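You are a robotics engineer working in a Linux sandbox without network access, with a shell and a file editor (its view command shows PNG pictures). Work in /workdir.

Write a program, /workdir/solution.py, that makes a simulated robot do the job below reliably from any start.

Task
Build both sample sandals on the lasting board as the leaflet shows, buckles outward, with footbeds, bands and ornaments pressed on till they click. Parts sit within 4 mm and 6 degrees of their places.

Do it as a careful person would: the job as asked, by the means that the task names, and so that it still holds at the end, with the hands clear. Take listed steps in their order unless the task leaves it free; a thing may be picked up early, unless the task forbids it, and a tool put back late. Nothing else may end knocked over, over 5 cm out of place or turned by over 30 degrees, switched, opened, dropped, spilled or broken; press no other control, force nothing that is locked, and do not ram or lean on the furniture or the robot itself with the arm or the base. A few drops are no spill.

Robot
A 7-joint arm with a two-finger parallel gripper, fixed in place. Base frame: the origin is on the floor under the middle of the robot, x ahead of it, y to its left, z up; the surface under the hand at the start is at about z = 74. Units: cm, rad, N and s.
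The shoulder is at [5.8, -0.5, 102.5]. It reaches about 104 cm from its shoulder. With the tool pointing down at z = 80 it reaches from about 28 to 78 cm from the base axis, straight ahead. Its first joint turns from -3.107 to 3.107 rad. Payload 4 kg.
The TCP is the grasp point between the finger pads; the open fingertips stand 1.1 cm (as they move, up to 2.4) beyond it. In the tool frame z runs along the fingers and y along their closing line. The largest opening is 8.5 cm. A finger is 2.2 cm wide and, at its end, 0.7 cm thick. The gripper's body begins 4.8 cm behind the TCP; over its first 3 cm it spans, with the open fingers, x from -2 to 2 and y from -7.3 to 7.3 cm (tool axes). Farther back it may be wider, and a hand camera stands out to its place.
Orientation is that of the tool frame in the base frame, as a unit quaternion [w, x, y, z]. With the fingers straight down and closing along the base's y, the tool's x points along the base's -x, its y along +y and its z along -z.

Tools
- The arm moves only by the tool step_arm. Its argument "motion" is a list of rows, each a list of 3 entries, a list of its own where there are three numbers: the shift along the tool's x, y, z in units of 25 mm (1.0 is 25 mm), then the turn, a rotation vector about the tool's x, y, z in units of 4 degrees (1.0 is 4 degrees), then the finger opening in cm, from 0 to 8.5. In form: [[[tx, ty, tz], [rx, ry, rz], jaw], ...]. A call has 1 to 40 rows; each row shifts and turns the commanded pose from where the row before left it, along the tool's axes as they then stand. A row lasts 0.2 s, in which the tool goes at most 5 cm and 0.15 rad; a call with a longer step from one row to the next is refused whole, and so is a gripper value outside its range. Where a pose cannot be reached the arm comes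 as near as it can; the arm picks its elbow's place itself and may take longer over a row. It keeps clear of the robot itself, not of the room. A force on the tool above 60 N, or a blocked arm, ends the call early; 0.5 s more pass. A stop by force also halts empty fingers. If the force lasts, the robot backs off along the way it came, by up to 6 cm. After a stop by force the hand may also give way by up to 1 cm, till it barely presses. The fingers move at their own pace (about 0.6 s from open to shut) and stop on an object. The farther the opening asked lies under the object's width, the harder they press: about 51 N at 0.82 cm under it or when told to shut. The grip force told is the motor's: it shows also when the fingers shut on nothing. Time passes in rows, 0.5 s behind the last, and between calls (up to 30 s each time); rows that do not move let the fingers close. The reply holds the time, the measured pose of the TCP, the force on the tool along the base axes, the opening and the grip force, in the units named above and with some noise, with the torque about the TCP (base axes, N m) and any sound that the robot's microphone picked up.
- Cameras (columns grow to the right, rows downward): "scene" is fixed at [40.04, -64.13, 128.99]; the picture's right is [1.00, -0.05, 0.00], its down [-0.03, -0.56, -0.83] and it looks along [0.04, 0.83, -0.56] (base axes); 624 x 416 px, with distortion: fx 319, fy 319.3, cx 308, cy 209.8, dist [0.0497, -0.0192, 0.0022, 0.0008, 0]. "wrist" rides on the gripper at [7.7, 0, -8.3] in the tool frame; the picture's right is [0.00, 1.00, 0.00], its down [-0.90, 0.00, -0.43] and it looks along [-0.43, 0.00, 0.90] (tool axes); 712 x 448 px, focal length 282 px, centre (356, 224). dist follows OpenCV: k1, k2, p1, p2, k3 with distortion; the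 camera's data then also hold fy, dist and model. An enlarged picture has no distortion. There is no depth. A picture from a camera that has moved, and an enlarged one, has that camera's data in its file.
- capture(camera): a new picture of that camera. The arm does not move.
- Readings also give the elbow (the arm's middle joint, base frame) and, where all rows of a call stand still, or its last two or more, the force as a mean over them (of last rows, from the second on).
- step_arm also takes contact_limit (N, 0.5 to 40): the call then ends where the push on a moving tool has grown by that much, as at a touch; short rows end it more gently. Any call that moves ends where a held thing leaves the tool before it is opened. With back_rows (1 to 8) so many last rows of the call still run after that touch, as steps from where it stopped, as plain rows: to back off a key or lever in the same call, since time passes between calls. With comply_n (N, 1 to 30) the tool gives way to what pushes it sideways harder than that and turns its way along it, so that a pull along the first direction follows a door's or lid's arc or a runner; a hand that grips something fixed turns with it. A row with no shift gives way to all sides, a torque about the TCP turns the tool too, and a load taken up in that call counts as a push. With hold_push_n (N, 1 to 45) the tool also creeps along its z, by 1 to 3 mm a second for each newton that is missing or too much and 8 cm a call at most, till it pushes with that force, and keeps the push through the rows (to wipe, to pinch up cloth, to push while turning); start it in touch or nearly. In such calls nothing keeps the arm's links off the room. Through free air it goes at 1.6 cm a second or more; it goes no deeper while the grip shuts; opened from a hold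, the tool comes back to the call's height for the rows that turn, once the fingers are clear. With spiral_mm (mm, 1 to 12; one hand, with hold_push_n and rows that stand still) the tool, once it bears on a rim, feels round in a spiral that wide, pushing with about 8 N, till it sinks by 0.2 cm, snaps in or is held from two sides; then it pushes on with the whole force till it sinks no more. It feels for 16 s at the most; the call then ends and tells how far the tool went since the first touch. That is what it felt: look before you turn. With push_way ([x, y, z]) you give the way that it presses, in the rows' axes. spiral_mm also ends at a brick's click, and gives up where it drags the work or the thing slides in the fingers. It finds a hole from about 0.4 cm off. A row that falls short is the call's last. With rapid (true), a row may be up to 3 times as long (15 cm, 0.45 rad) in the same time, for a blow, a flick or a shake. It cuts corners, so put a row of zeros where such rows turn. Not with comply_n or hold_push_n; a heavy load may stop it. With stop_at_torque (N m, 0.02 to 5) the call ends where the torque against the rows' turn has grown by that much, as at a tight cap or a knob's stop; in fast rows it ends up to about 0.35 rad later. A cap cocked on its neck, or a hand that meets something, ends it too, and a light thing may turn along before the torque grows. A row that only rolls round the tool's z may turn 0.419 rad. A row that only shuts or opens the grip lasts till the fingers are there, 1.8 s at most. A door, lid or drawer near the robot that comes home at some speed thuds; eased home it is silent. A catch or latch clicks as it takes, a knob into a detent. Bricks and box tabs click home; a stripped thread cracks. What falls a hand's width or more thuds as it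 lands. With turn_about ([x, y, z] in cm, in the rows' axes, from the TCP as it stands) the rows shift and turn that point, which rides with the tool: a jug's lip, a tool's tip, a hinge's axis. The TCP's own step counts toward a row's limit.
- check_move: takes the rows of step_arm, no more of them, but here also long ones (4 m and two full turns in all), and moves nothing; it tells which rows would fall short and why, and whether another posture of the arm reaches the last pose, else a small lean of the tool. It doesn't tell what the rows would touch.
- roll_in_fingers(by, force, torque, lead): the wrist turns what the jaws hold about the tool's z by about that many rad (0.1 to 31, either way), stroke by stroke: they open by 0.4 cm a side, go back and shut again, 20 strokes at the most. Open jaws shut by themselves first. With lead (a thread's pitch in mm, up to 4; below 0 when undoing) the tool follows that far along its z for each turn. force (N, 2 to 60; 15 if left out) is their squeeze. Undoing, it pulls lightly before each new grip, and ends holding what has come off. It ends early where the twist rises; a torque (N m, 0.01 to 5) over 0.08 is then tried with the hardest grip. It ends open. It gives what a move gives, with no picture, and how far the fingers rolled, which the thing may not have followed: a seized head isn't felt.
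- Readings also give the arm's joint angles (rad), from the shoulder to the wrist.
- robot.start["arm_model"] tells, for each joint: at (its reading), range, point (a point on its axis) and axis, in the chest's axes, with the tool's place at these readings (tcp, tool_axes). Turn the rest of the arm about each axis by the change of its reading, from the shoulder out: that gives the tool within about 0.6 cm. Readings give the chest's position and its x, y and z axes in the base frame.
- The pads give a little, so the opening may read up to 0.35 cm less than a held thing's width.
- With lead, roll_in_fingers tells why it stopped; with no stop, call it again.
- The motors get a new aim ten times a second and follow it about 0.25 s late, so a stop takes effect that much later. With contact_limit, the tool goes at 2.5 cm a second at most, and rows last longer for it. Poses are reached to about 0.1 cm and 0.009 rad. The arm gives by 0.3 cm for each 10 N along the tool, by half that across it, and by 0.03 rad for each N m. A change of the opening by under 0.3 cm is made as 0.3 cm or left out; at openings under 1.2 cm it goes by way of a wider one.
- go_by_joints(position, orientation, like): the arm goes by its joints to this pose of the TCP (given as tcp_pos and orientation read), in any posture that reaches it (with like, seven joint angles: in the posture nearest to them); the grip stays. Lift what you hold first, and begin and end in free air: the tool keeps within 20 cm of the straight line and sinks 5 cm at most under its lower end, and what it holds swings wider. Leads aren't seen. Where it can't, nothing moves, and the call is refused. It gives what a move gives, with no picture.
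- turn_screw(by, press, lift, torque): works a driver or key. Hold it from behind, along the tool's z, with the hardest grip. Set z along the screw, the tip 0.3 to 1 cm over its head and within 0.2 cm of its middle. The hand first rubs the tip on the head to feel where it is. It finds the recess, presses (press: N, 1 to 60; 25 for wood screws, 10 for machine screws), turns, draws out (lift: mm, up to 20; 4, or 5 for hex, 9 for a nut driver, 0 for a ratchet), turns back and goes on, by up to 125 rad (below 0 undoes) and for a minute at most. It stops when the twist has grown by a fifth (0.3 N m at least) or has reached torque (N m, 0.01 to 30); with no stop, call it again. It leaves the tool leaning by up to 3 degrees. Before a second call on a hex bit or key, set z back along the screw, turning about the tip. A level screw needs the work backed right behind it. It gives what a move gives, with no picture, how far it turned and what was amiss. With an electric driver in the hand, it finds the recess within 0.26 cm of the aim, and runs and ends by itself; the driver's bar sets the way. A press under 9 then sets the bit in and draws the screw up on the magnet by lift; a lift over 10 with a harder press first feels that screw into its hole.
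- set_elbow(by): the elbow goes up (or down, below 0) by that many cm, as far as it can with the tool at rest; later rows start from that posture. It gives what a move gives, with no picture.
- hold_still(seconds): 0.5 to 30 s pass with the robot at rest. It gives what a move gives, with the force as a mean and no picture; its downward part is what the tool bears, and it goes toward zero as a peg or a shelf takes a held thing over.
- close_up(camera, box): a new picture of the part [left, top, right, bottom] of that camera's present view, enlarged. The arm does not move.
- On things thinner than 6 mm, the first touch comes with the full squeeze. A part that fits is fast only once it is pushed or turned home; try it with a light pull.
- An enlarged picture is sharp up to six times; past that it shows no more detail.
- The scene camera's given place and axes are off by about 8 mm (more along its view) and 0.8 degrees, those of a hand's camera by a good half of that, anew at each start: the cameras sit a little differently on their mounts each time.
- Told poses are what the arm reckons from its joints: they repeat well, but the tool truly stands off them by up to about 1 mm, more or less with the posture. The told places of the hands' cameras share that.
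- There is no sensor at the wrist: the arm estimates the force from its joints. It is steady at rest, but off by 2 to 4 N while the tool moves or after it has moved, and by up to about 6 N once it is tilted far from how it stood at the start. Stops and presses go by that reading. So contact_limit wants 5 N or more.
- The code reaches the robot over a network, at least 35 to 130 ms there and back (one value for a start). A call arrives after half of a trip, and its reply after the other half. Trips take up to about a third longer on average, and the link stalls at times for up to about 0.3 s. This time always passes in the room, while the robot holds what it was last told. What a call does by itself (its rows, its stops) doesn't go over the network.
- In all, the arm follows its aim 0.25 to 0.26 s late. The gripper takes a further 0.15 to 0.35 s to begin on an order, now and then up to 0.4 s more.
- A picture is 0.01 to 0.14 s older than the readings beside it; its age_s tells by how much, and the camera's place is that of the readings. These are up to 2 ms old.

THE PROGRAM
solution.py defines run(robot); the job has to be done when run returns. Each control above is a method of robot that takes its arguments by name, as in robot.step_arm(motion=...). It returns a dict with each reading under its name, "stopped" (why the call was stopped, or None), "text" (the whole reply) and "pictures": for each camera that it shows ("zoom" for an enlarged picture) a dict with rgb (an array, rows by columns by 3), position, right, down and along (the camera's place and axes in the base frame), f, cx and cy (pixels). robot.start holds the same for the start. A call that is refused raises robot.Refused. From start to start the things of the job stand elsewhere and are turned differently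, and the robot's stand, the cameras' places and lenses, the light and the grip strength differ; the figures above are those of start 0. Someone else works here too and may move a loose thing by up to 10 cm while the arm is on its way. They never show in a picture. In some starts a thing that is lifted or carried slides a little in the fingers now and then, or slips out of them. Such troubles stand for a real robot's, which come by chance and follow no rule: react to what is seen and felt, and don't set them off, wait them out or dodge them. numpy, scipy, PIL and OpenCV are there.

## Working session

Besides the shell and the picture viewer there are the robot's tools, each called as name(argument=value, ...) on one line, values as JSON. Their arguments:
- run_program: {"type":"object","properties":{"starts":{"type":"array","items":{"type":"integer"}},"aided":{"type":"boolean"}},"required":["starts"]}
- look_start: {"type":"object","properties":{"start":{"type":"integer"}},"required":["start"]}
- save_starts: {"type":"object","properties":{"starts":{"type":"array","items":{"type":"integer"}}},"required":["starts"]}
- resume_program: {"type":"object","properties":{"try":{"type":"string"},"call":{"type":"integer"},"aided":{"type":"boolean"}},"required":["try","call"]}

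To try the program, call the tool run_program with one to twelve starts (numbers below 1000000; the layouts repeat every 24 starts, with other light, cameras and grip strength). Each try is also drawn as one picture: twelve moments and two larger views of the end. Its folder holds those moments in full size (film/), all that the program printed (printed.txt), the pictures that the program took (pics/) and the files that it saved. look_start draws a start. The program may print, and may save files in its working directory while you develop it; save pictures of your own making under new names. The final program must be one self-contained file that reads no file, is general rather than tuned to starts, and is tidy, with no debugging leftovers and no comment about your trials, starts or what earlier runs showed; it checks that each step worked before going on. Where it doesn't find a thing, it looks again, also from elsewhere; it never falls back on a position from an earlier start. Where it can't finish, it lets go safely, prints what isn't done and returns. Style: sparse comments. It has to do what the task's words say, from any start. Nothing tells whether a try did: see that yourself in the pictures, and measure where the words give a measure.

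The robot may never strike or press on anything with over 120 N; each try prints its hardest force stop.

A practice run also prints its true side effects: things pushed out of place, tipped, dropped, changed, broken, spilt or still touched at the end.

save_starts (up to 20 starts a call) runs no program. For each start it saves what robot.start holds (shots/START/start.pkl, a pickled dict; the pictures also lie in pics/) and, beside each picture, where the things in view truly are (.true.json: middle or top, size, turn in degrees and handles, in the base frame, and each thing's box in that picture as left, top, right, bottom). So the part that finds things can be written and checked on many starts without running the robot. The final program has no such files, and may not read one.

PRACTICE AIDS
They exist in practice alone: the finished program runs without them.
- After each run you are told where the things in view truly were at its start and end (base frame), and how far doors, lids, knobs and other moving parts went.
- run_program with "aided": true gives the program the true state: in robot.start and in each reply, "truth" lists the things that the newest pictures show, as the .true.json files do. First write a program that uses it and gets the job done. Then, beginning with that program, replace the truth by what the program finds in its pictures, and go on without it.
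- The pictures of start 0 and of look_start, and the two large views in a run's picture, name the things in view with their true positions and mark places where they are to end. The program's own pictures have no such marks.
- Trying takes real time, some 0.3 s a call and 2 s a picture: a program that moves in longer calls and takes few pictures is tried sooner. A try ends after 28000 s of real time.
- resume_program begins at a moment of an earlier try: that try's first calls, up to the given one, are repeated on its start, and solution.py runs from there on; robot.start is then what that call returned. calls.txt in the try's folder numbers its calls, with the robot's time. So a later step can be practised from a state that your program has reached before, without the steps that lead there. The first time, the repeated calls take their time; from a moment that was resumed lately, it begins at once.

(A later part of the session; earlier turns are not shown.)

View /workdir/tmp/a.png

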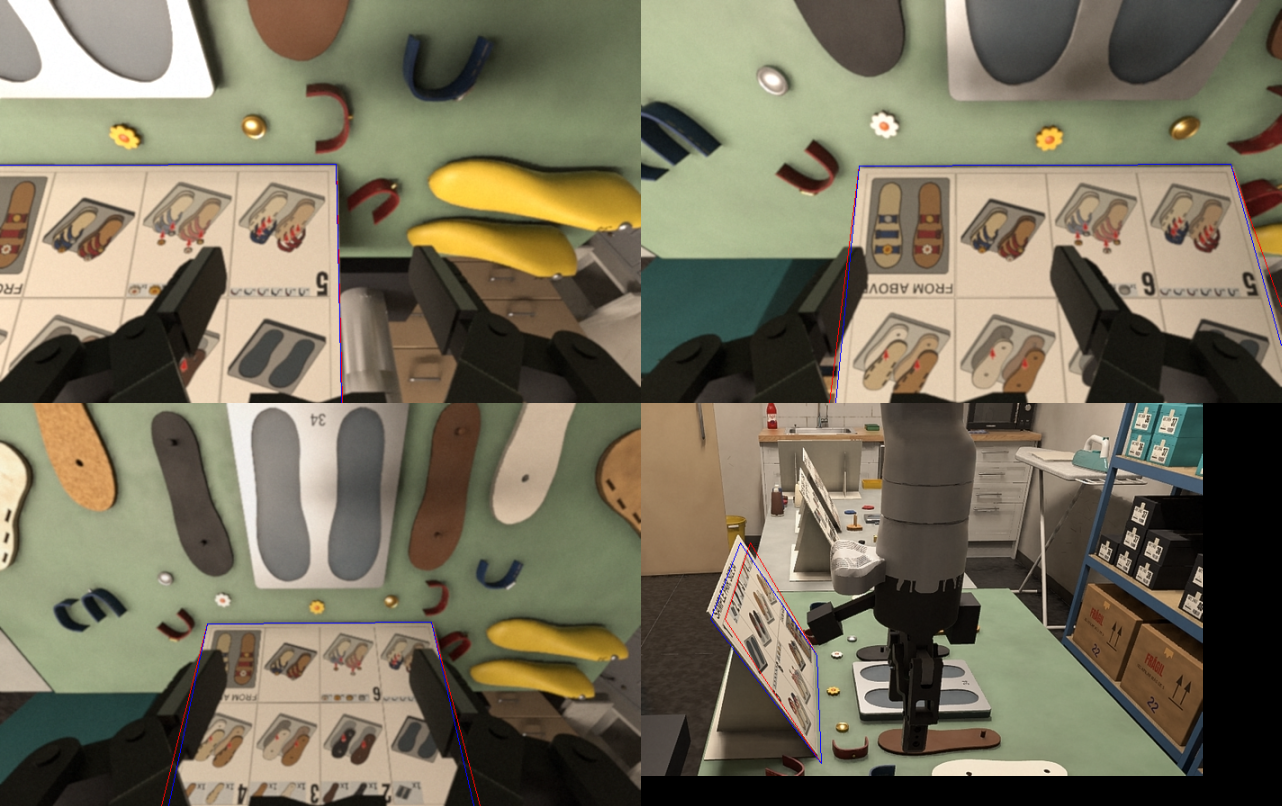

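```bash
cd /workdir && ls && cat src/a_head.py src/b_shapes.py
```

```text
dev_fit.py
dev_img.py
dev_kin.py
lib0.py
mont.py
pics
runs
shots
solution.py
src
start0
tmp
"""Builds the two sample sandals on the lasting board. Units: cm, rad, N."""
import itertools

import cv2
import numpy as np
from scipy.spatial.transform import Rotation

X, Y, Z = np.eye(3)
TABLE = 74.0


def turn(axis, angle):
    vectors = np.multiply.outer(angle, axis)
    return Rotation.from_rotvec(vectors.reshape(-1, 3)).as_matrix().reshape(np.shape(angle) + (3, 3))


def pose(R=np.eye(3), p=(0, 0, 0)):
    T = np.eye(4)
    T[:3, :3], T[:3, 3] = R, p
    return T


def shift(x=0.0, y=0.0, z=0.0):
    return pose(p=(x, y, z))


def planar(x, y, yaw, z=TABLE):
    return pose(turn(Z, yaw), (x, y, z))


def twist(v):
    return pose(Rotation.from_rotvec(v[3:]).as_matrix(), v[:3])


def untwist(T):
    return np.r_[T[:3, 3], Rotation.from_matrix(T[:3, :3]).as_rotvec()]


def inv(T):
    return pose(T[:3, :3].T, -T[:3, :3].T @ T[:3, 3])


def apply(T, points):
    return points @ T[:3, :3].T + T[:3, 3]


def unit(v):
    return v / (np.linalg.norm(v, axis=-1, keepdims=True) + 1e-12)


def heading(v):
    return np.arctan2(v[1], v[0])


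def apart(A, B):
    v = untwist(inv(A) @ B)
    return np.linalg.norm(v[:3]), np.linalg.norm(v[3:])


def grid(*axes):
    return np.stack(np.meshgrid(*axes, indexing='ij'), -1).reshape(-1, len(axes))


class Trouble(Exception):
    """A step did not work."""


# ---------------------------------------------------------------- shapes

class Shape:
    """Edge samples and solids of a thing, in its own frame."""

    def __init__(self):
        self.points = self.tangents = self.faces_a = self.faces_b = np.zeros((0, 3))
        self.smooth = np.zeros(0, bool)
        self.marks = np.zeros(0, bool)
        self.solids = []
        self.hulls = []

    def add_edges(self, points, tangents, face_a, face_b, smooth=False, mark=False):
        def more(old, new):
            return np.concatenate([old, np.broadcast_to(new, (len(points),) + old.shape[1:])])
        self.points, self.tangents = more(self.points, points), more(self.tangents, tangents)
        self.faces_a, self.faces_b = more(self.faces_a, face_a), more(self.faces_b, face_b)
        self.smooth, self.marks = more(self.smooth, smooth), more(self.marks, mark)

    def add_mark(self, outline, z, step):
        """A drawn line, or the rim of a hole, on a top face."""
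        points, tangents = resample(outline, step)
        self.add_edges(points + z * Z, tangents, Z, Z, mark=True)

    def add_prism(self, outline, low, high, step, frame=np.eye(4), mark=False):
        R = frame[:3, :3]
        points, tangents = resample(outline, step)
        outward = np.cross(tangents, Z)
        for z, face in ((low, -Z), (high, Z)):
            self.add_edges(apply(frame, points + z * Z), tangents @ R.T, R @ face, outward @ R.T, mark=mark)
        corners = np.c_[outline, np.zeros(len(outline))]
        after = np.cross(unit(np.roll(corners, -1, 0) - corners), Z)
        before = np.roll(after, 1, 0)
        bend = np.cross(before, after)[:, 2]
        keep = bend > 1e-3
        count = int(np.ceil((high - low) / step))
        for z in low + (np.arange(count) + 0.5) * (high - low) / count:
            self.add_edges(apply(frame, corners[keep] + z * Z), R @ Z, before[keep] @ R.T, after[keep] @ R.T,
                           smooth=bend[keep] < 0.9, mark=mark)
        origin = outline.min(0) - 0.1
        raster = np.zeros(tuple(np.ceil((outline.max(0) + 0.1 - origin) * 50).astype(int)[::-1]), np.uint8)
        cv2.fillPoly(raster, [np.round((outline - origin) * 50 - 0.5).astype(np.int32)], 1)
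        self.solids.append((inv(frame), origin, cv2.erode(raster, np.ones((3, 3))), low, high))
        self.hulls.append([apply(frame, corners + z * Z) for z in (low, high)])

    def contains(self, points):
        inside = np.zeros(points.shape[:-1], bool)
        for frame, origin, raster, low, high in self.solids:
            q = apply(frame, points)
            cell = np.clip(((q[..., :2] - origin) * 50).astype(int), 0, np.array(raster.shape[::-1]) - 1)
            inside |= (raster[cell[..., 1], cell[..., 0]] > 0) & (q[..., 2] > low + 0.02) & (q[..., 2] < high - 0.02)
        return inside


def resample(outline, step):
    ring = np.c_[np.vstack([outline, outline[:1]]), np.zeros(len(outline) + 1)]
    run = np.r_[0, np.cumsum(np.linalg.norm(np.diff(ring, axis=0), axis=1))]
    count = max(8, int(run[-1] / step))
    at = (np.arange(count) + 0.5) * run[-1] / count
    side = np.searchsorted(run, at) - 1
    tangents = unit(ring[side + 1] - ring[side])
    return ring[side] + tangents * (at - run[side])[:, None], tangents


def circle(radius, x=0.0, y=0.0, count=32):
    angle = np.arange(count) * 2 * np.pi / count
    return np.c_[x + radius * np.cos(angle), y + radius * np.sin(angle)]


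def rectangle(length, width, x=0.0, y=0.0):
    return np.array([[-1, -1], [1, -1], [1, 1], [-1, 1]]) * [length / 2, width / 2] + [x, y]


def grown(outline, by):
    along = unit(np.roll(outline, -1, 0) - np.roll(outline, 1, 0))
    return outline + by * np.c_[along[:, 1], -along[:, 0]]


def sided(outline, side):
    return outline if side > 0 else outline[::-1] * [1, -1]
```

```bash
cd /workdir && cat src/c_view.py src/d_parts.py dev_kin.py dev_fit.py
```

```text
# ---------------------------------------------------------------- seeing

def fingertip(gap):
    """How far the fingertips stand beyond the TCP."""
    return np.sqrt(5.7 ** 2 - (gap / 2 - 0.54) ** 2) - 3.23


def hand_boxes(gap):
    """Middles and half sizes of fingers, links and palm, in the tool frame."""
    tip, boxes = fingertip(gap), [[0, 0, -8.5, 2.0, 7.3, 3.7]]
    for side in (-1, 1):
        boxes += [[0, side * (gap / 2 + 0.37), tip - 0.7, 1.1, 0.37, 0.7],
                  [0, side * (gap / 2 + 0.67), tip - 2.7, 1.1, 0.67, 1.3],
                  [0, side * (gap / 2 + 1.5), tip - 5.6, 2.0, 1.6, 1.7]]
    return np.array(boxes)


def told_camera(picture):
    u, _, vt = np.linalg.svd(np.column_stack([picture['right'], picture['down'], picture['along']]))
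    return pose(u @ vt, picture['position'])


class View:
    """A picture of the wrist camera."""

    def __init__(self, picture, tool, correction, gap):
        self.told, self.tool, self.gap = told_camera(picture), tool, gap
        self.camera = self.told @ correction
        self.f, self.centre = picture['f'], np.array([picture['cx'], picture['cy']], float)
        self.rgb = cv2.GaussianBlur(np.asarray(picture['rgb'], np.float32), (0, 0), 0.7)
        self.size = np.array(self.rgb.shape[1::-1])

    def project(self, points, camera=None):
        camera = self.camera if camera is None else camera
        q = (points - camera[:3, 3]) @ camera[:3, :3]
        return self.f * q[..., :2] / np.maximum(q[..., 2:], 0.1) + self.centre

    def sample(self, pixels, image=None):
        at = (pixels - 0.5).astype(np.float32)
        return cv2.remap(self.rgb if image is None else image, at[..., 0], at[..., 1], cv2.INTER_LINEAR,
                         borderMode=cv2.BORDER_REPLICATE)

    def shows(self, points, margin=0.15):
        """Which points are in the picture and not behind the hand."""
        pixels = self.project(points)
        shown = ((pixels > 4) & (pixels < self.size - 4)).all(-1)
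        to_tool = inv(self.tool)
        eye = apply(to_tool, self.camera[:3, 3])
        rays = apply(to_tool, points) - eye + 1e-9
        for box in hand_boxes(self.gap):
            a, b = ((box[:3] + s * (box[3:] + margin) - eye) / rays for s in (-1, 1))
            enter, leave = np.minimum(a, b).max(-1), np.maximum(a, b).min(-1)
            shown &= ~((enter < leave) & (leave > 0) & (enter < 1))
        return shown

    def visible_edges(self, shape, T, others=()):
        eye = apply(inv(T), self.camera[:3, 3]) - shape.points
        front_a, front_b = (shape.faces_a * eye).sum(1) > 0, (shape.faces_b * eye).sum(1) > 0
        index = np.flatnonzero(np.where(shape.smooth, front_a != front_b, front_a | front_b))
        points = apply(T, shape.points[index])
        shown = self.shows(points)
        index, points = index[shown], points[shown]
        rays = points[:, None] + unit(self.camera[:3, 3] - points)[:, None] * np.arange(0.1, 8, 0.12)[:, None]
        hidden = np.zeros(len(index), bool)
        for solid, place in [(shape, T), *others]:
            hidden |= solid.contains(apply(inv(place), rays)).any(1)
        return index[~hidden]


class Edges:
    """What a view shows across each visible edge sample of a shape near the pose T."""

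    def __init__(self, view, shape, T, reach, others=()):
        self.view, self.index = view, view.visible_edges(shape, T, others)
        if len(self.index) < 12:
            raise Trouble('too little of the thing is in view')
        self.points, self.marks = shape.points[self.index], shape.marks[self.index]
        world = apply(T, self.points)
        self.pixels = view.project(world)
        along = unit(view.project(world + 0.01 * shape.tangents[self.index] @ T[:3, :3].T) - self.pixels)
        self.normals = np.c_[along[:, 1], -along[:, 0]]
        self.scale = view.f / np.linalg.norm(world.mean(0) - view.camera[:3, 3])
        half = int(np.ceil(reach * self.scale)) + 4
        self.offsets = np.arange(-half, half + 0.1, 0.5)
        line = self.pixels[:, None] + self.offsets[:, None] * self.normals[:, None]
        colour = sum(view.sample(line + s * along[:, None]) for s in (-1.5, 0, 1.5)) / 3
        self.slope = np.linalg.norm(np.gradient(colour, 0.5, axis=1), axis=2)
        light = cv2.blur(colour.mean(2), (9, 1)) + 30
        self.strength = self.slope / light
        s = self.strength
        self.peaks = np.zeros(s.shape, bool)
        self.peaks[:, 1:-1] = ((self.slope[:, 1:-1] >= self.slope[:, :-2]) & (self.slope[:, 1:-1] > self.slope[:, 2:])
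                               & (s[:, 1:-1] > 0.035) & (self.slope[:, 1:-1] > 2.5))

    def moved(self, T, camera=None):
        """How far each sample lies across its edge at another pose, in pixels."""
        return ((self.view.project(apply(T, self.points), camera) - self.pixels) * self.normals).sum(1)

    def scores(self, moves, blur):
        """Support by the picture for each row of moves."""
        ridge = np.where(self.peaks, self.strength / (self.strength + 0.06), 0).astype(np.float32)
        ridge = cv2.dilate(ridge, np.ones((1, 2 * int(blur * self.scale) + 1)))
        ridge = cv2.GaussianBlur(ridge, (0, 1), max(1.5, blur * self.scale), sigmaY=0.01)
        column = np.clip(np.round(2 * (moves - self.offsets[0])).astype(np.int32), 0, len(self.offsets) - 1)
        return ridge[np.arange(len(ridge)), column].sum(-1)

    def found(self, expected, spread):
        """The likeliest edge on each line, and its weight."""
        weight = self.strength / (self.strength + 0.15) * self.peaks
        weight = weight * np.exp(-0.5 * ((self.offsets - expected[:, None]) / spread) ** 2)
        row, j = np.arange(len(weight)), np.clip(weight.argmax(1), 1, len(self.offsets) - 2)
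        a, b, c = (self.slope[row, j + k] for k in (-1, 0, 1))
        fine = np.clip((a - c) / (2 * (a - 2 * b + c) - 1e-6), -1, 1)
        return self.offsets[j] + 0.5 * fine, weight[row, j]


def derivative(function, count):
    zero = function(np.zeros(count))
    return np.column_stack([(function(step) - zero) * 1e4 for step in np.eye(count) * 1e-4])


def fit(views, shape, guess, spread, frame=np.eye(4), others=(), search=True):
    """The pose that best matches the edges in the views, and the share of edges that were found.

    spread: how far the guess may be off along and about the axes of frame (given in the shape's axes).
    """
    spread, back = np.asarray(spread, float), inv(frame)
    lever = np.linalg.norm(apply(back, shape.points), axis=1).max()
    size = spread * [1, 1, 1, lever, lever, lever]
    free = np.argsort(-size)[:3]

    def at(v):
        return guess @ frame @ twist(v) @ back

    def slopes(edges, v):
        return derivative(lambda d: edges.moved(at(v + d)), 6)

    v = np.zeros(6)
    for share in (1.0, 0.25) if search else ():
        seen = [Edges(view, shape, at(v), share * size[free].sum(), others) for view in views]
        step = max(share * size.max() / 8, 0.03)
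        trials = np.zeros((1, 6)) + grid(*(np.linspace(-1, 1, 2 * int(np.ceil(share * size[k] / step)) + 1)
                                           * share * spread[k] for k in free)) @ np.eye(6)[free]
        score = sum(e.scores(trials.astype(np.float32) @ slopes(e, v).T.astype(np.float32), step) for e in seen)
        v = v + trials[np.argmax(score * (1 - 0.03 * (((v + trials) / spread) ** 2).sum(1)))]
    for reach in (0.12, 0.05):
        seen = [Edges(view, shape, at(v), 3 * reach, others) for view in views]
        for _ in range(5):
            H, g = np.diag(4 / spread ** 2), -4 * v / spread ** 2
            for e in seen:
                J, now = slopes(e, v), e.moved(at(v))
                target, weight = e.found(now, max(1.2, 0.6 * reach * e.scale))
                weight = weight / (1 + (target - now) ** 2) * 0.3
                H, g = H + J.T @ (J * weight[:, None]), g + J.T @ (weight * (target - now))
            v = v + np.linalg.solve(H, g)
    return at(v), support(views, shape, at(v), others)


def support(views, shape, T, others=(), marks=None):
    hits = []
    for view in views:
        e = Edges(view, shape, T, 0.1, others)
        target, weight = e.found(np.zeros(len(e.index)), 1.5)
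        hit = (np.abs(target) < max(1.2, 0.04 * e.scale)) & (weight > 0.03)
        hits.append(hit if marks is None else hit[e.marks == marks])
    hits = np.concatenate(hits)
    return hits.sum() / max(len(hits), 6)


# ---------------------------------------------------------------- the parts
# Board and soles: x towards the heel, y towards the right sandal. Bands: x along the sole, z from the feet up.

SOLE = np.array([
    (-10.99, -0.52), (-10.74, -1.41), (-10.49, -2), (-10.26, -2.36), (-9.98, -2.7), (-9.45, -3.1),
    (-8.51, -3.51), (-7.76, -3.69), (-4.51, -3.69), (-3.71, -3.6), (-1.95, -3.26), (-0.04, -2.76),
    (0.96, -2.61), (4.92, -2.62), (7.18, -2.8), (7.78, -2.79), (8.43, -2.69), (9.03, -2.54), (9.53, -2.37),
    (9.92, -2.14), (10.21, -1.89), (10.62, -1.36), (10.87, -0.72), (11, -0.18), (10.98, 0.22), (10.81, 0.86),
    (10.61, 1.37), (10.32, 1.76), (9.98, 2.07), (9.54, 2.34), (8.49, 2.68), (7.69, 2.81), (3.38, 2.92),
    (1.42, 3.05), (0.06, 3.21), (-0.98, 3.41), (-2.18, 3.58), (-3.94, 3.75), (-4.68, 3.78), (-5.62, 3.73),
    (-6.17, 3.65), (-7.67, 3.33), (-8.52, 3.01), (-9.51, 2.44), (-9.82, 2.22), (-10.2, 1.85), (-10.65, 1.21),
    (-10.97, 0.37)])
LEFT, RIGHT = -1, 1
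BOARD_TOP, RECESS, SANDAL_Y = 2.0, 0.3, 5.2
THICKNESS = {'outsole': 0.7, 'midsole': 1.0, 'footbed': 1.0}
PEGS = (-5.0, 7.8)
SLOT_DEPTH, WALL, STUD = 0.6, 0.3, 0.55
# Place on the right footbed (x, y), half width, height and breadth.
BANDS = {'toe band': (-6.62, -0.18, 2.89, 3.3, 2.0),
         'buckle band': (-2.78, 0.18, 2.735, 4.29, 2.0),
         'instep band': (1.2, 0.2, 2.2, 5.29, 2.2)}
ORNAMENTS = {'concho': 'instep band', 'flower': 'toe band'}
ARCH_AXES = pose(np.array([[0, 0, 1], [1, 0, 0], [0, 1, 0]]))


def board_shape():
    corner = circle(1.0, count=24)
    corner = np.vstack([corner, corner[:1]])
    shape = Shape()
    shape.add_prism(np.vstack([corner[6 * k:6 * k + 7] + np.multiply(signs, (11.4, 9.42)) for k, signs
                               in enumerate([(1, 1), (-1, 1), (-1, -1), (1, -1)])]), 0, BOARD_TOP, 0.5)
    for side in (LEFT, RIGHT):
        shape.add_mark(sided(grown(SOLE, 0.17) + [0, SANDAL_Y], side), BOARD_TOP, 0.5)
    return shape


def sole_shape(kind, side):
    shape = Shape()
    shape.add_prism(sided(SOLE, side), 0, THICKNESS[kind] - 0.08, 0.35)
    if kind == 'midsole':
        for x in PEGS:
            shape.add_mark(circle(0.455, x), THICKNESS[kind] - 0.12, 0.2)
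    if kind == 'footbed':
        for x, y, half, _, breadth in BANDS.values():
            for leg in (-half, half):
                shape.add_mark(rectangle(breadth + 0.17, 0.47, x, side * y + leg), THICKNESS[kind] - 0.03, 0.2)
    return shape


def band_shape(kind):
    _, _, half, height, breadth = BANDS[kind]
    angle = np.linspace(0, np.pi, 41)
    radius = (np.abs(np.cos(angle)) ** 2.8 + np.sin(angle) ** 2.8) ** (-1 / 2.8)
    arch = np.c_[half * radius * np.cos(angle), SLOT_DEPTH + (height - SLOT_DEPTH) * radius * np.sin(angle)]
    arch = np.vstack([(half, 0), arch, (-half, 0)])
    along = unit(np.gradient(arch, axis=0))
    out = np.c_[along[:, 1], -along[:, 0]] * WALL / 2
    shape = Shape()
    shape.add_prism(np.vstack([arch + out, (arch - out)[::-1]]), -breadth / 2, breadth / 2, 0.2, ARCH_AXES)
    if kind == 'buckle band':
        frame = pose(turn(X, np.radians(-52)), (0, 2.3, 3.56))
        shape.add_prism(rectangle(1.8, 2.0), -0.06, 0.14, 0.2, frame, mark=True)
    else:
        shape.add_prism(circle(0.225, count=12), 0, STUD - 0.05, 0.15, shift(z=height + WALL / 2), mark=True)
    return shape


def ornament_shape(kind):
    shape = Shape()
    if kind == 'concho':
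        shape.add_prism(circle(1.2), 0, 0.65, 0.12)
    else:
        angle = np.arange(96) * 2 * np.pi / 96
        shape.add_prism(circle(1.0, count=96) * (1.058 + 0.294 * np.abs(np.cos(4 * angle)))[:, None], 0, 0.7, 0.12)
        shape.add_mark(circle(0.5), 0.82, 0.12)
    return shape
import numpy as np, cv2, pickle
from scipy.spatial.transform import Rotation
SHOULDER=np.array([6,0,102.48]); UPPER,FORE,HAND=42.08,31.44,30.95
def turn(axis,a):
    v=np.zeros(np.shape(a)+(3,)); v[...,axis]=a
    return Rotation.from_rotvec(v.reshape(-1,3)).as_matrix().reshape(np.shape(a)+(3,3))
def pose(R=np.eye(3),p=(0,0,0)):
    T=np.eye(4); T[:3,:3]=R; T[:3,3]=p; return T
FLIP=np.diag([-1.,-1,1])
def ik(T):
    R=T[...,:3,:3]; d=T[...,:3,3]-HAND*R[...,2]-SHOULDER
    q1=np.arctan2(d[...,1],d[...,0])
    q4=np.arccos(np.clip(((d**2).sum(-1)-UPPER**2-FORE**2)/(2*UPPER*FORE),-1,1))
    q2=np.arctan2(np.hypot(d[...,0],d[...,1]),d[...,2])-np.arctan2(FORE*np.sin(q4),UPPER+FORE*np.cos(q4))
    M=np.swapaxes(turn(2,q1)@turn(1,q2+q4),-1,-2)@R@FLIP
    return np.stack([q1,q2,0*q1,q4,-np.arctan2(M[...,1,2],M[...,0,2]),np.arccos(np.clip(M[...,2,2],-1,1)),-np.arctan2(M[...,2,1],-M[...,2,0])],-1)
def down(yaw,pitch=0.0):
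    c,s=np.cos(yaw),np.sin(yaw)
    return np.array([[c,s,0],[s,-c,0],[0,0,-1.0]])@turn(1,pitch)
def quat(R):
    x,y,z,w=Rotation.from_matrix(R).as_quat(); return [w,x,y,z]
CAM=pose(np.array([[0,1.,0],[-0.9026,0,-0.4304],[-0.4304,0,0.9026]]).T,[7.7,0,-8.3])
def jgo(robot,T):
    q=ik(T)
    if q[3]<0.3 or q[5]>1.98 or abs(q[6])>2.95: print('skip',np.round(q,2)); return None
    try: o=robot.go_by_joints(position=T[:3,3].tolist(),orientation=quat(T[:3,:3]),like=q.tolist())
    except robot.Refused as e: print('refused',e); return None
    e=np.abs(np.array(o['joint angles'])-q).max()
    if e>0.05 or o['stopped']: print('off',np.round(q,2),o['joint angles'],o['stopped'])
    return o
def view(robot,P,dist,yaw,pitch,k,row=0.0):
    R=down(np.radians(yaw),np.radians(pitch)); C=R@CAM[:3,:3]
    ray=C@np.array([0,row,1.]); ray/=np.linalg.norm(ray)
    T=pose(R,np.array(P)-dist*ray-R@CAM[:3,3])
    if jgo(robot,T) is None: return
    v=224+281.7*row; w,h=356/k,224/k; v=float(np.clip(v,h,448-h))
    if k==1: robot.capture(camera='wrist')
    else: robot.close_up(camera='wrist',box=[356-w,v-h,356+w,v+h])
    print('view',P,dist,yaw,pitch,k)
import json,glob,os,sys,numpy as np,cv2
for f in ['a_head','b_shapes','c_view']: exec(open(f'/workdir/src/{f}.py').read())
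from dev_kin import CAM
from scipy.optimize import least_squares
np.set_printoptions(precision=3,suppress=True,linewidth=160)
def loadview(run,n,E,gap=8.5):
    f=[x for x in glob.glob(f'/workdir/runs/{run}*/pics/{n:03d}_*.png') if 'scene' not in x][0]
    c=json.load(open(f[:-3]+'json')); c['rgb']=cv2.imread(f)[:,:,::-1]
    v=View(c,told_camera(c)@inv(CAM),E,gap); v.n=n; v.raw=c['rgb']; return v
def overlay(v,items,k=1,crop=None):
    im=cv2.resize(np.ascontiguousarray((255*(v.raw/255.)**.75).astype('uint8')),None,fx=k,fy=k,interpolation=cv2.INTER_CUBIC)
    for it in items:
        shape,T=it[:2]
        try: e=Edges(v,shape,T,.1,it[2] if len(it)>2 else ())
        except Trouble: continue
        t,w=e.found(np.zeros(len(e.index)),1.5); hit=(np.abs(t)<max(1.2,.04*e.scale))&(w>.03)
        for p,h in zip(e.pixels,hit): cv2.circle(im,tuple(np.round((p*k-.5)*16).astype(int)),16,(0,255,0) if h else (255,0,255),-1,cv2.LINE_AA,4)
    cv2.putText(im,str(v.n),(3,14),0,.5,(255,255,0)); return im
def save(ims,cols=2,sc=1,f='/workdir/tmp/a.png'):
    ims=[cv2.resize(i,None,fx=sc,fy=sc,interpolation=cv2.INTER_AREA) for i in ims]
    h=max(i.shape[0] for i in ims); w=max(i.shape[1] for i in ims); M=np.zeros(((len(ims)+cols-1)//cols*h,cols*w,3),'uint8')
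    for k,i in enumerate(ims): M[k//cols*h:k//cols*h+i.shape[0],k%cols*w:k%cols*w+i.shape[1]]=i
    cv2.imwrite(f,np.ascontiguousarray(M[:,:,::-1]))
```

```bash
cd /workdir && cat tmp/t.py; python3 tmp/t.py | head -150; ls start0/pics shots/0 shots/0/pics; cat shots/0/pics/*scene*.true.json | head -c 5000
```

```text
import json,pickle,numpy as np
for s in range(24):
    T={}
    for c in ['scene','wrist']:
        for t in json.load(open(f'shots/{s}/pics/000_{c}.true.json'))['things']:
            T[(t['name'],tuple(t['centre']))]=t
    d=pickle.load(open(f'shots/{s}/start.pkl','rb'))
    print(s,'tcp',d['tcp_pos'],np.round(d['orientation'],2), len(T))
    ab=lambda n:''.join(w[0] for w in n.split()) if 'band' not in n and 'orn' not in n else n.split()[0][:3]
    print('   ',' '.join(f"{ab(t['name'])}({t['centre'][0]:.0f},{t['centre'][1]:.0f},{t['yaw']:.0f}{'' if t['tilt']==0 else ',t%d'%t['tilt']})" for k,t in sorted(T.items())))
    if s==1: print([t for t in T.values() if t['name']=='leaflet' or 'band' in t['name']])
0 tcp [54.34, 3.89, 101.23] [ 0. -0.  1. -0.] 16
    buc(41,54,-56,t90) buc(51,-1,-91,t90) con(46,15,112) con(51,54,-17) flo(45,28,168) flo(47,45,-92) ins(37,2,54,t90) ins(46,66,105,t90) lf(63,-18,-37) lm(73,59,88) lo(63,10,92) rf(62,75,46) rm(71,0,90) ro(62,46,93) toe(44,73,171,t90) toe(47,8,7,t90)
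1 tcp [30.82, 34.16, 106.03] [0. 0. 1. 0.] 16
    buc(48,-13,-40,t90) buc(51,60,-168,t90) con(54,33,84) flo(40,41,-6) flo(50,23,124) ins(40,52,145,t90) ins(70,-38,-172,t88) l(37,13,90) lf(71,-31,103) lm(71,41,-96) lo(68,-5,91) rf(76,60,99) rm(67,-17,85) ro(70,30,92) toe(52,46,84,t90) toe(53,-4,121)
[{'name': 'toe band', 'centre': [53.2, -3.9, 76.0], 'size': [6.1, 2.0, 4.0], 'yaw': 121.0, 'tilt': 0, 'foot_top_z': [74.0, 77.9], 'box': [115, 264, 157, 295]}, {'name': 'buckle band', 'centre': [51.2, 60.5, 75.0], 'size': [5.8, 2.0, 4.4], 'yaw': -168.0, 'tilt': 90, 'foot_top_z': [74.0, 76.0], 'box': [495, 252, 528, 286]}, {'name': 'instep band', 'centre': [69.9, -38.0, 75.2], 'size': [4.7, 2.2, 6.0], 'yaw': -172.0, 'tilt': 88, 'foot_top_z': [74.0, 76.4], 'box': [0, 342, 10, 358]}, {'name': 'toe band', 'centre': [51.7, 45.7, 75.0], 'size': [6.1, 2.0, 4.0], 'yaw': 84.0, 'tilt': 90, 'foot_top_z': [74.0, 76.0], 'box': [407, 257, 447, 282]}, {'name': 'buckle band', 'centre': [48.5, -12.9, 75.0], 'size': [5.8, 2.0, 4.4], 'yaw': -40.0, 'tilt': 90, 'foot_top_z': [74.0, 76.0], 'box': [49, 242, 97, 277]}, {'name': 'instep band', 'centre': [39.7, 52.0, 75.1], 'size': [4.7, 2.2, 6.0], 'yaw': 145.0, 'tilt': 90, 'foot_top_z': [74.0, 76.2], 'box': [447, 181, 494, 223]}, {'name': 'leaflet', 'centre': [36.6, 13.0, 87.3], 'size': [42.0, 19.3, 26.5], 'yaw': 90.0, 'tilt': 0, 'foot_top_z': [74.0, 100.5], 'box': [0, 116, 356, 243]}]
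2 tcp [48.51, -3.39, 106.64] [ 0.  0.  1. -0.] 16
    buc(38,62,141,t90) buc(48,-9,-74,t90) con(48,40,18) con(50,7,87) flo(37,-4,-28) flo(46,24,94) ins(29,56,83,t90) ins(51,-20,-137,t90) lf(77,-23,-119) lm(60,53,82) lo(65,5,85) rf(56,67,-105) rm(63,-7,88) ro(66,40,90) toe(42,50,-12,t90) toe(45,6,87)
3 tcp [11.48, -44.53, 105.2] [0. 0. 1. 0.] 16
    buc(-5,-41,1,t90) buc(57,-42,-51,t90) con(19,-40,167) con(49,-40,-33) flo(2,-40,119) flo(54,-33,2) ins(-17,-43,-145,t90) ins(76,-35,-83,t90) lf(-13,-67,16) lm(59,-61,-16) lo(9,-60,2) rf(74,-56,179) rm(-0,-58,-2) ro(45,-59,-1) toe(12,-45,-24) toe(68,-37,-104,t90)
4 tcp [26.6, 33.97, 109.04] [0. 0. 1. 0.] 16
    buc(37,54,-176,t90) buc(57,-23,28,t90) con(50,41,108) con(54,37,-125) flo(50,25,-167) flo(52,1,177) ins(45,63,64,t90) ins(53,-12,-24,t90) lf(68,-22,5) lm(70,52,93) lo(68,5,87) rf(74,64,86) rm(70,-5,89) ro(69,41,87) toe(49,53,139,t90) toe(52,8,-32,t90)
5 tcp [50.11, -20.96, 99.57] [0. 0. 1. 0.] 16
    buc(35,-14,-153,t90) buc(55,53,-21,t90) con(46,31,-9) con(48,-20,-28) flo(45,7,-138) flo(48,-2,136) ins(28,51,-64,t90) ins(48,-30,-108,t90) lf(66,-30,95) lm(64,42,90) lo(65,-4,82) rf(71,56,-120) rm(63,-16,-90) ro(66,32,89) toe(46,-13,104,t90) toe(47,40,-118,t90)
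6 tcp [42.87, 24.74, 108.86] [0. 0. 1. 0.] 16
    buc(47,61,55,t90) buc(53,-27,10,t90) con(50,26,56) con(52,54,-102) flo(44,-7,155) flo(51,49,73) ins(53,36,-146,t90) ins(61,-34,-94,t90) lf(72,-21,91) lm(68,46,89) lo(68,1,92) rf(68,64,177) rm(70,-10,88) ro(70,36,91) toe(43,50,-54,t90) toe(52,-5,74,t90)
7 tcp [40.96, -13.94, 108.29] [0. 0. 1. 0.] 16
    buc(50,46,-82,t90) buc(72,-30,79,t90) con(50,17,160) con(50,27,90) flo(50,22,73) flo(54,-10,123) ins(56,-33,143,t90) ins(64,70,95,t90) lf(62,-20,88) lm(67,49,91) lo(73,2,92) rf(68,58,90) rm(72,-10,84) ro(68,36,88) toe(52,0,98) toe(53,35,63,t90)
8 tcp [39.62, 30.27, 101.97] [0. 0. 1. 0.] 16
    buc(42,60,6,t90) buc(43,-4,-135,t90) con(50,14,77) con(53,47,-62) flo(50,24,9) flo(51,30,89) ins(35,49,-84,t90) ins(69,-30,52,t90) lf(68,-16,90) lm(68,50,92) lo(69,5,88) rf(64,63,85) rm(66,-6,93) ro(68,40,92) toe(47,49,178,t90) toe(52,6,147,t90)
9 tcp [46.53, 17.07, 106.1] [0. 0. 1. 0.] 16
    buc(41,47,-95,t90) buc(51,-14,-174,t90) con(51,33,-172) con(51,2,-94) flo(50,19,112) flo(56,29,77) ins(50,57,1,t90) ins(74,-26,-12,t90) lf(61,-40,-97) lm(64,42,94) lo(72,-5,92) rf(74,61,30) rm(69,-16,86) ro(73,31,93) toe(48,49,-88,t90) toe(54,-4,-67,t90)
10 tcp [34.06, 30.94, 106.65] [0. 0. 1. 0.] 16
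    buc(42,-7,-152,t90) buc(45,50,-167,t90) con(50,25,89) con(51,-14,-180) flo(50,2,73) flo(51,13,99) ins(53,46,-172,t90) ins(56,-24,-101,t90) lf(78,-30,79) lm(71,49,110) lo(68,-1,91) rf(58,68,-59) rm(70,-14,89) ro(70,35,87) toe(51,-5,-15,t90) toe(54,36,-79,t90)
11 tcp [48.03, 25.35, 99.25] [ 0.  0.  1. -0.] 16
    buc(53,-13,70,t90) buc(54,57,-175,t90) con(46,47,21) con(51,10,172) flo(50,29,92) flo(55,4,-33) ins(40,52,175,t90) ins(54,-25,-152,t90) lf(71,-27,143) lm(67,47,93) lo(70,-0,92) rf(72,60,-107) rm(70,-10,89) ro(73,37,91) toe(44,-9,75,t90) toe(50,35,105)
12 tcp [29.32, 35.43, 98.52] [ 0.  0.  1. -0.] 16
    buc(39,-3,-90,t90) buc(45,55,-60,t90) con(46,35,77) con(47,40,-87) flo(45,26,103) flo(45,14,53) ins(46,-4,-142,t90) ins(59,74,10,t90) lf(66,-22,-118) lm(62,52,89) lo(62,7,91) rf(64,62,87) rm(64,-4,85) ro(64,41,85) toe(46,47,-4,t90) toe(48,6,89)
13 tcp [42.02, 18.68, 100.69] [0. 0. 1. 0.] 16
    buc(39,51,-176,t90) buc(55,-26,-124,t90) con(52,30,84) con(52,-12,-20) flo(51,9,-109) flo(52,-3,6) ins(52,43,131,t90) ins(58,-38,31,t90) l(37,13,90) lf(79,-32,-124) lm(68,42,89) lo(69,-5,95) rf(68,59,-157) rm(73,-16,-95) ro(68,31,94) toe(42,-14,117,t90)
14 tcp [35.76, 40.93, 98.83] [0. 0. 1. 0.] 16
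    buc(55,30,98,t90) buc(55,-16,-10,t90) con(50,1,14) con(50,20,84) flo(51,12,108) flo(55,39,175) ins(43,49,-90,t90) ins(62,-32,-87,t90) lf(79,-34,-125) lm(70,42,92) lo(68,-4,93) rf(73,58,-134) rm(71,-17,91) ro(72,31,88) toe(46,-11,-11,t90) toe(55,51,-166,t90)
15 tcp [47.94, -4.18, 99.75] [-0.  0.  1.  0.] 16
    buc(43,-9,-165,t90) buc(57,48,63,t90) con(51,43,-123) con(56,1,124) flo(50,12,76) flo(50,26,-11) ins(55,-22,62,t90) ins(67,60,118,t90) lf(72,-23,-95) lm(75,45,87) lo(73,1,90) rf(44,64,-113) rm(69,-10,88) ro(68,34,88) toe(52,-9,-156,t90) toe(53,36,42,t90)
16 tcp [45.06, 30.5, 105.96] [0. 0. 1. 0.] 16
    buc(41,62,39,t90) buc(46,-8,-104,t90) con(50,8,-176) con(55,47,-21) flo(47,2,38) flo(48,52,-35) ins(28,66,-167,t90) ins(54,-14,99,t90) lf(66,-19,180) lm(65,61,92) lo(65,11,97) rf(52,74,81) rm(64,-1,85) ro(70,46,-87) toe(37,3,165,t90) toe(51,43,158,t90)
17 tcp [46.1, 14.18, 104.53] [0. 0. 1. 0.] 16
    buc(35,51,61,t90) buc(42,-4,-23,t90) con(52,52,140) con(57,5,-144) flo(50,32,119) flo(51,24,106) ins(36,67,23,t90) ins(54,-23,60,t90) lf(66,-23,18) lm(70,50,92) lo(71,6,91) rf(64,66,101) rm(68,-5,85) ro(72,40,-90) toe(52,-2,-148,t90) toe(56,42,-175,t90)
18 tcp [49.43, -4.76, 109.04] [0. 0. 1. 0.] 16
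    buc(42,60,-43,t90) buc(70,-8,-172,t90) con(56,42,-176) con(57,-15,-124) flo(55,29,0) flo(55,25,92) ins(49,2,68,t90) ins(57,48,-3,t90) lf(72,-22,-45) lm(73,56,91) lo(74,11,95) rf(64,70,-72) rm(73,0,87) ro(74,46,90) toe(56,17,90) toe(57,56,117,t90)
19 tcp [24.04, 39.18, 99.38] [ 0.  0.  1. -0.] 16
    buc(44,54,103,t90) buc(49,-6,93,t90) con(31,52,60) con(45,14,31) flo(46,30,-170) ins(35,65,-132,t90) ins(50,-25,144,t90) l(32,23,90) lf(64,-15,89) lm(64,52,90) lo(65,6,97) rf(60,68,35) rm(62,-6,89) ro(65,40,83) toe(47,40,-109,t90) toe(48,4,102)
20 tcp [45.63, 5.76, 103.74] [0. 0. 1. 0.] 16
    buc(38,70,-179,t90) buc(50,-20,31,t90) con(47,43,-128) con(50,11,-101) flo(47,1,171) flo(48,56,-107) ins(53,78,126,t90) ins(57,-11,-165,t90) lf(73,-17,121) lm(62,57,91) lo(66,10,94) rf(63,67,86) rm(63,-2,92) ro(64,46,87) toe(36,58,-11,t90) toe(38,0,-25,t90)
21 tcp [45.96, 1.34, 107.1] [0. 0. 1. 0.] 16
    buc(48,58,124,t90) buc(53,-8,-156,t90) con(55,9,77) con(56,30,86) flo(55,23,79) flo(56,16,118) ins(48,49,-50,t90) ins(59,-25,119,t90) lf(80,-27,-107) lm(72,50,90) lo(74,-0,93) rf(73,62,-96) rm(72,-10,90) ro(73,36,88) toe(57,37,69,t90) toe(58,2,-70,t90)
22 tcp [21.58, 43.52, 103.64] [ 0. -0.  1.  0.] 16
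    buc(52,65,-74,t90) buc(54,-6,12,t90) con(50,57,17) con(51,22,92) flo(50,27,70) flo(51,16,-14) ins(52,49,105,t90) ins(54,-15,146,t90) lf(73,-13,24) lm(75,61,83) lo(71,15,94) rf(62,75,92) rm(67,4,87) ro(68,50,87) toe(34,67,39,t90) toe(49,7,-119,t90)
23 tcp [44.26, 12.3, 107.26] [-0.  0.  1. -0.] 16
    buc(27,47,-5,t90) buc(29,-8,-136,t90) con(45,6,113) con(46,30,81) flo(46,17,113) flo(46,-0,44) ins(47,43,175,t90) ins(47,-18,-9,t90) lf(57,-28,-10) lm(69,46,98) lo(63,0,92) rf(62,64,14) rm(65,-9,91) ro(64,34,88) toe(39,45,-180,t90) toe(46,-8,136,t90)
shots/0:
pics
start.pkl

shots/0/pics:
000_scene.json
000_scene.png
000_scene.true.json
000_wrist.json
000_wrist.png
000_wrist.true.json

start0/pics:
000_scene.json
000_scene.png
000_wrist.json
000_wrist.png
{"time_s": 0.0, "things": [{"name": "left outsole", "centre": [63.0, 10.5, 75.1], "size": [7.5, 21.8, 2.2], "yaw": 92.0, "tilt": 0, "foot_top_z": [74.0, 76.2], "box": [335, 208, 411, 225]}, {"name": "left midsole", "centre": [72.7, 58.9, 74.5], "size": [7.5, 21.8, 1.0], "yaw": 88.0, "tilt": 0, "foot_top_z": [74.0, 75.0], "box": [344, 143, 398, 152]}, {"name": "right outsole", "centre": [62.1, 45.8, 75.1], "size": [7.5, 21.8, 2.2], "yaw": 93.0, "tilt": 0, "foot_top_z": [74.0, 76.2], "box": [322, 156, 379, 168]}, {"name": "right midsole", "centre": [70.6, 0.4, 74.5], "size": [7.5, 21.8, 1.0], "yaw": 90.0, "tilt": 0, "foot_top_z": [74.0, 75.0], "box": [368, 227, 452, 249]}, {"name": "left footbed", "centre": [62.9, -18.4, 74.5], "size": [7.5, 21.8, 1.1], "yaw": -37.0, "tilt": 0, "foot_top_z": [74.0, 75.1], "box": [373, 261, 432, 336]}, {"name": "toe band", "centre": [47.1, 7.7, 75.0], "size": [6.1, 2.0, 4.0], "yaw": 7.0, "tilt": 90, "foot_top_z": [74.0, 76.0], "box": [307, 213, 329, 227]}, {"name": "flower ornament", "centre":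 [46.6, 44.9, 74.5], "size": [2.6, 2.6, 1.0], "yaw": -92.0, "tilt": 0, "foot_top_z": [74.0, 75.0], "box": [306, 161, 314, 166]}, {"name": "buckle band", "centre": [41.3, 54.1, 75.0], "size": [5.8, 2.0, 4.4], "yaw": -56.0, "tilt": 90, "foot_top_z": [74.0, 76.0], "box": [289, 146, 304, 157]}, {"name": "instep band", "centre": [36.6, 1.7, 75.1], "size": [4.7, 2.2, 6.0], "yaw": 54.0, "tilt": 90, "foot_top_z": [74.0, 76.2], "box": [266, 224, 290, 244]}, {"name": "concho ornament", "centre": [46.0, 15.3, 74.5], "size": [2.4, 2.4, 1.0], "yaw": 112.0, "tilt": 0, "foot_top_z": [74.0, 75.0], "box": [309, 205, 317, 211]}, {"name": "right footbed", "centre": [61.8, 74.9, 74.5], "size": [7.5, 21.8, 1.1], "yaw": 46.0, "tilt": 0, "foot_top_z": [74.0, 75.1], "box": [319, 126, 354, 141]}, {"name": "toe band", "centre": [43.9, 73.1, 75.0], "size": [6.1, 2.0, 4.0], "yaw": 171.0, "tilt": 90, "foot_top_z": [74.0, 76.0], "box": [293, 131, 307, 138]}, {"name": "flower ornament", "centre": [45.0, 28.5, 74.5], "size": [2.6, 2.6, 1.0], "yaw": 168.0, "tilt": 0, "foot_top_z": [74.0, 75.0], "box": [303, 183, 311, 189]}, {"name": "buckle band", "centre": [51.4, -0.9, 75.0], "size": [5.8, 2.0, 4.4], "yaw": -91.0, "tilt": 90, "foot_top_z": [74.0, 76.0], "box": [330, 231, 348, 251]}, {"name": "instep band", "centre": [46.4, 66.1, 75.1], "size": [4.7, 2.2, 6.0], "yaw": 105.0, "tilt": 90, "foot_top_z": [74.0, 76.2], "box": [298, 136, 314, 145]}, {"name": "concho ornament", "centre": [50.8, 53.7, 74.5], "size": [2.4, 2.4, 1.0], "yaw": -17.0, "tilt": 0, "foot_top_z": [74.0, 75.0], "box": [316, 152, 322, 156]}]}
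```

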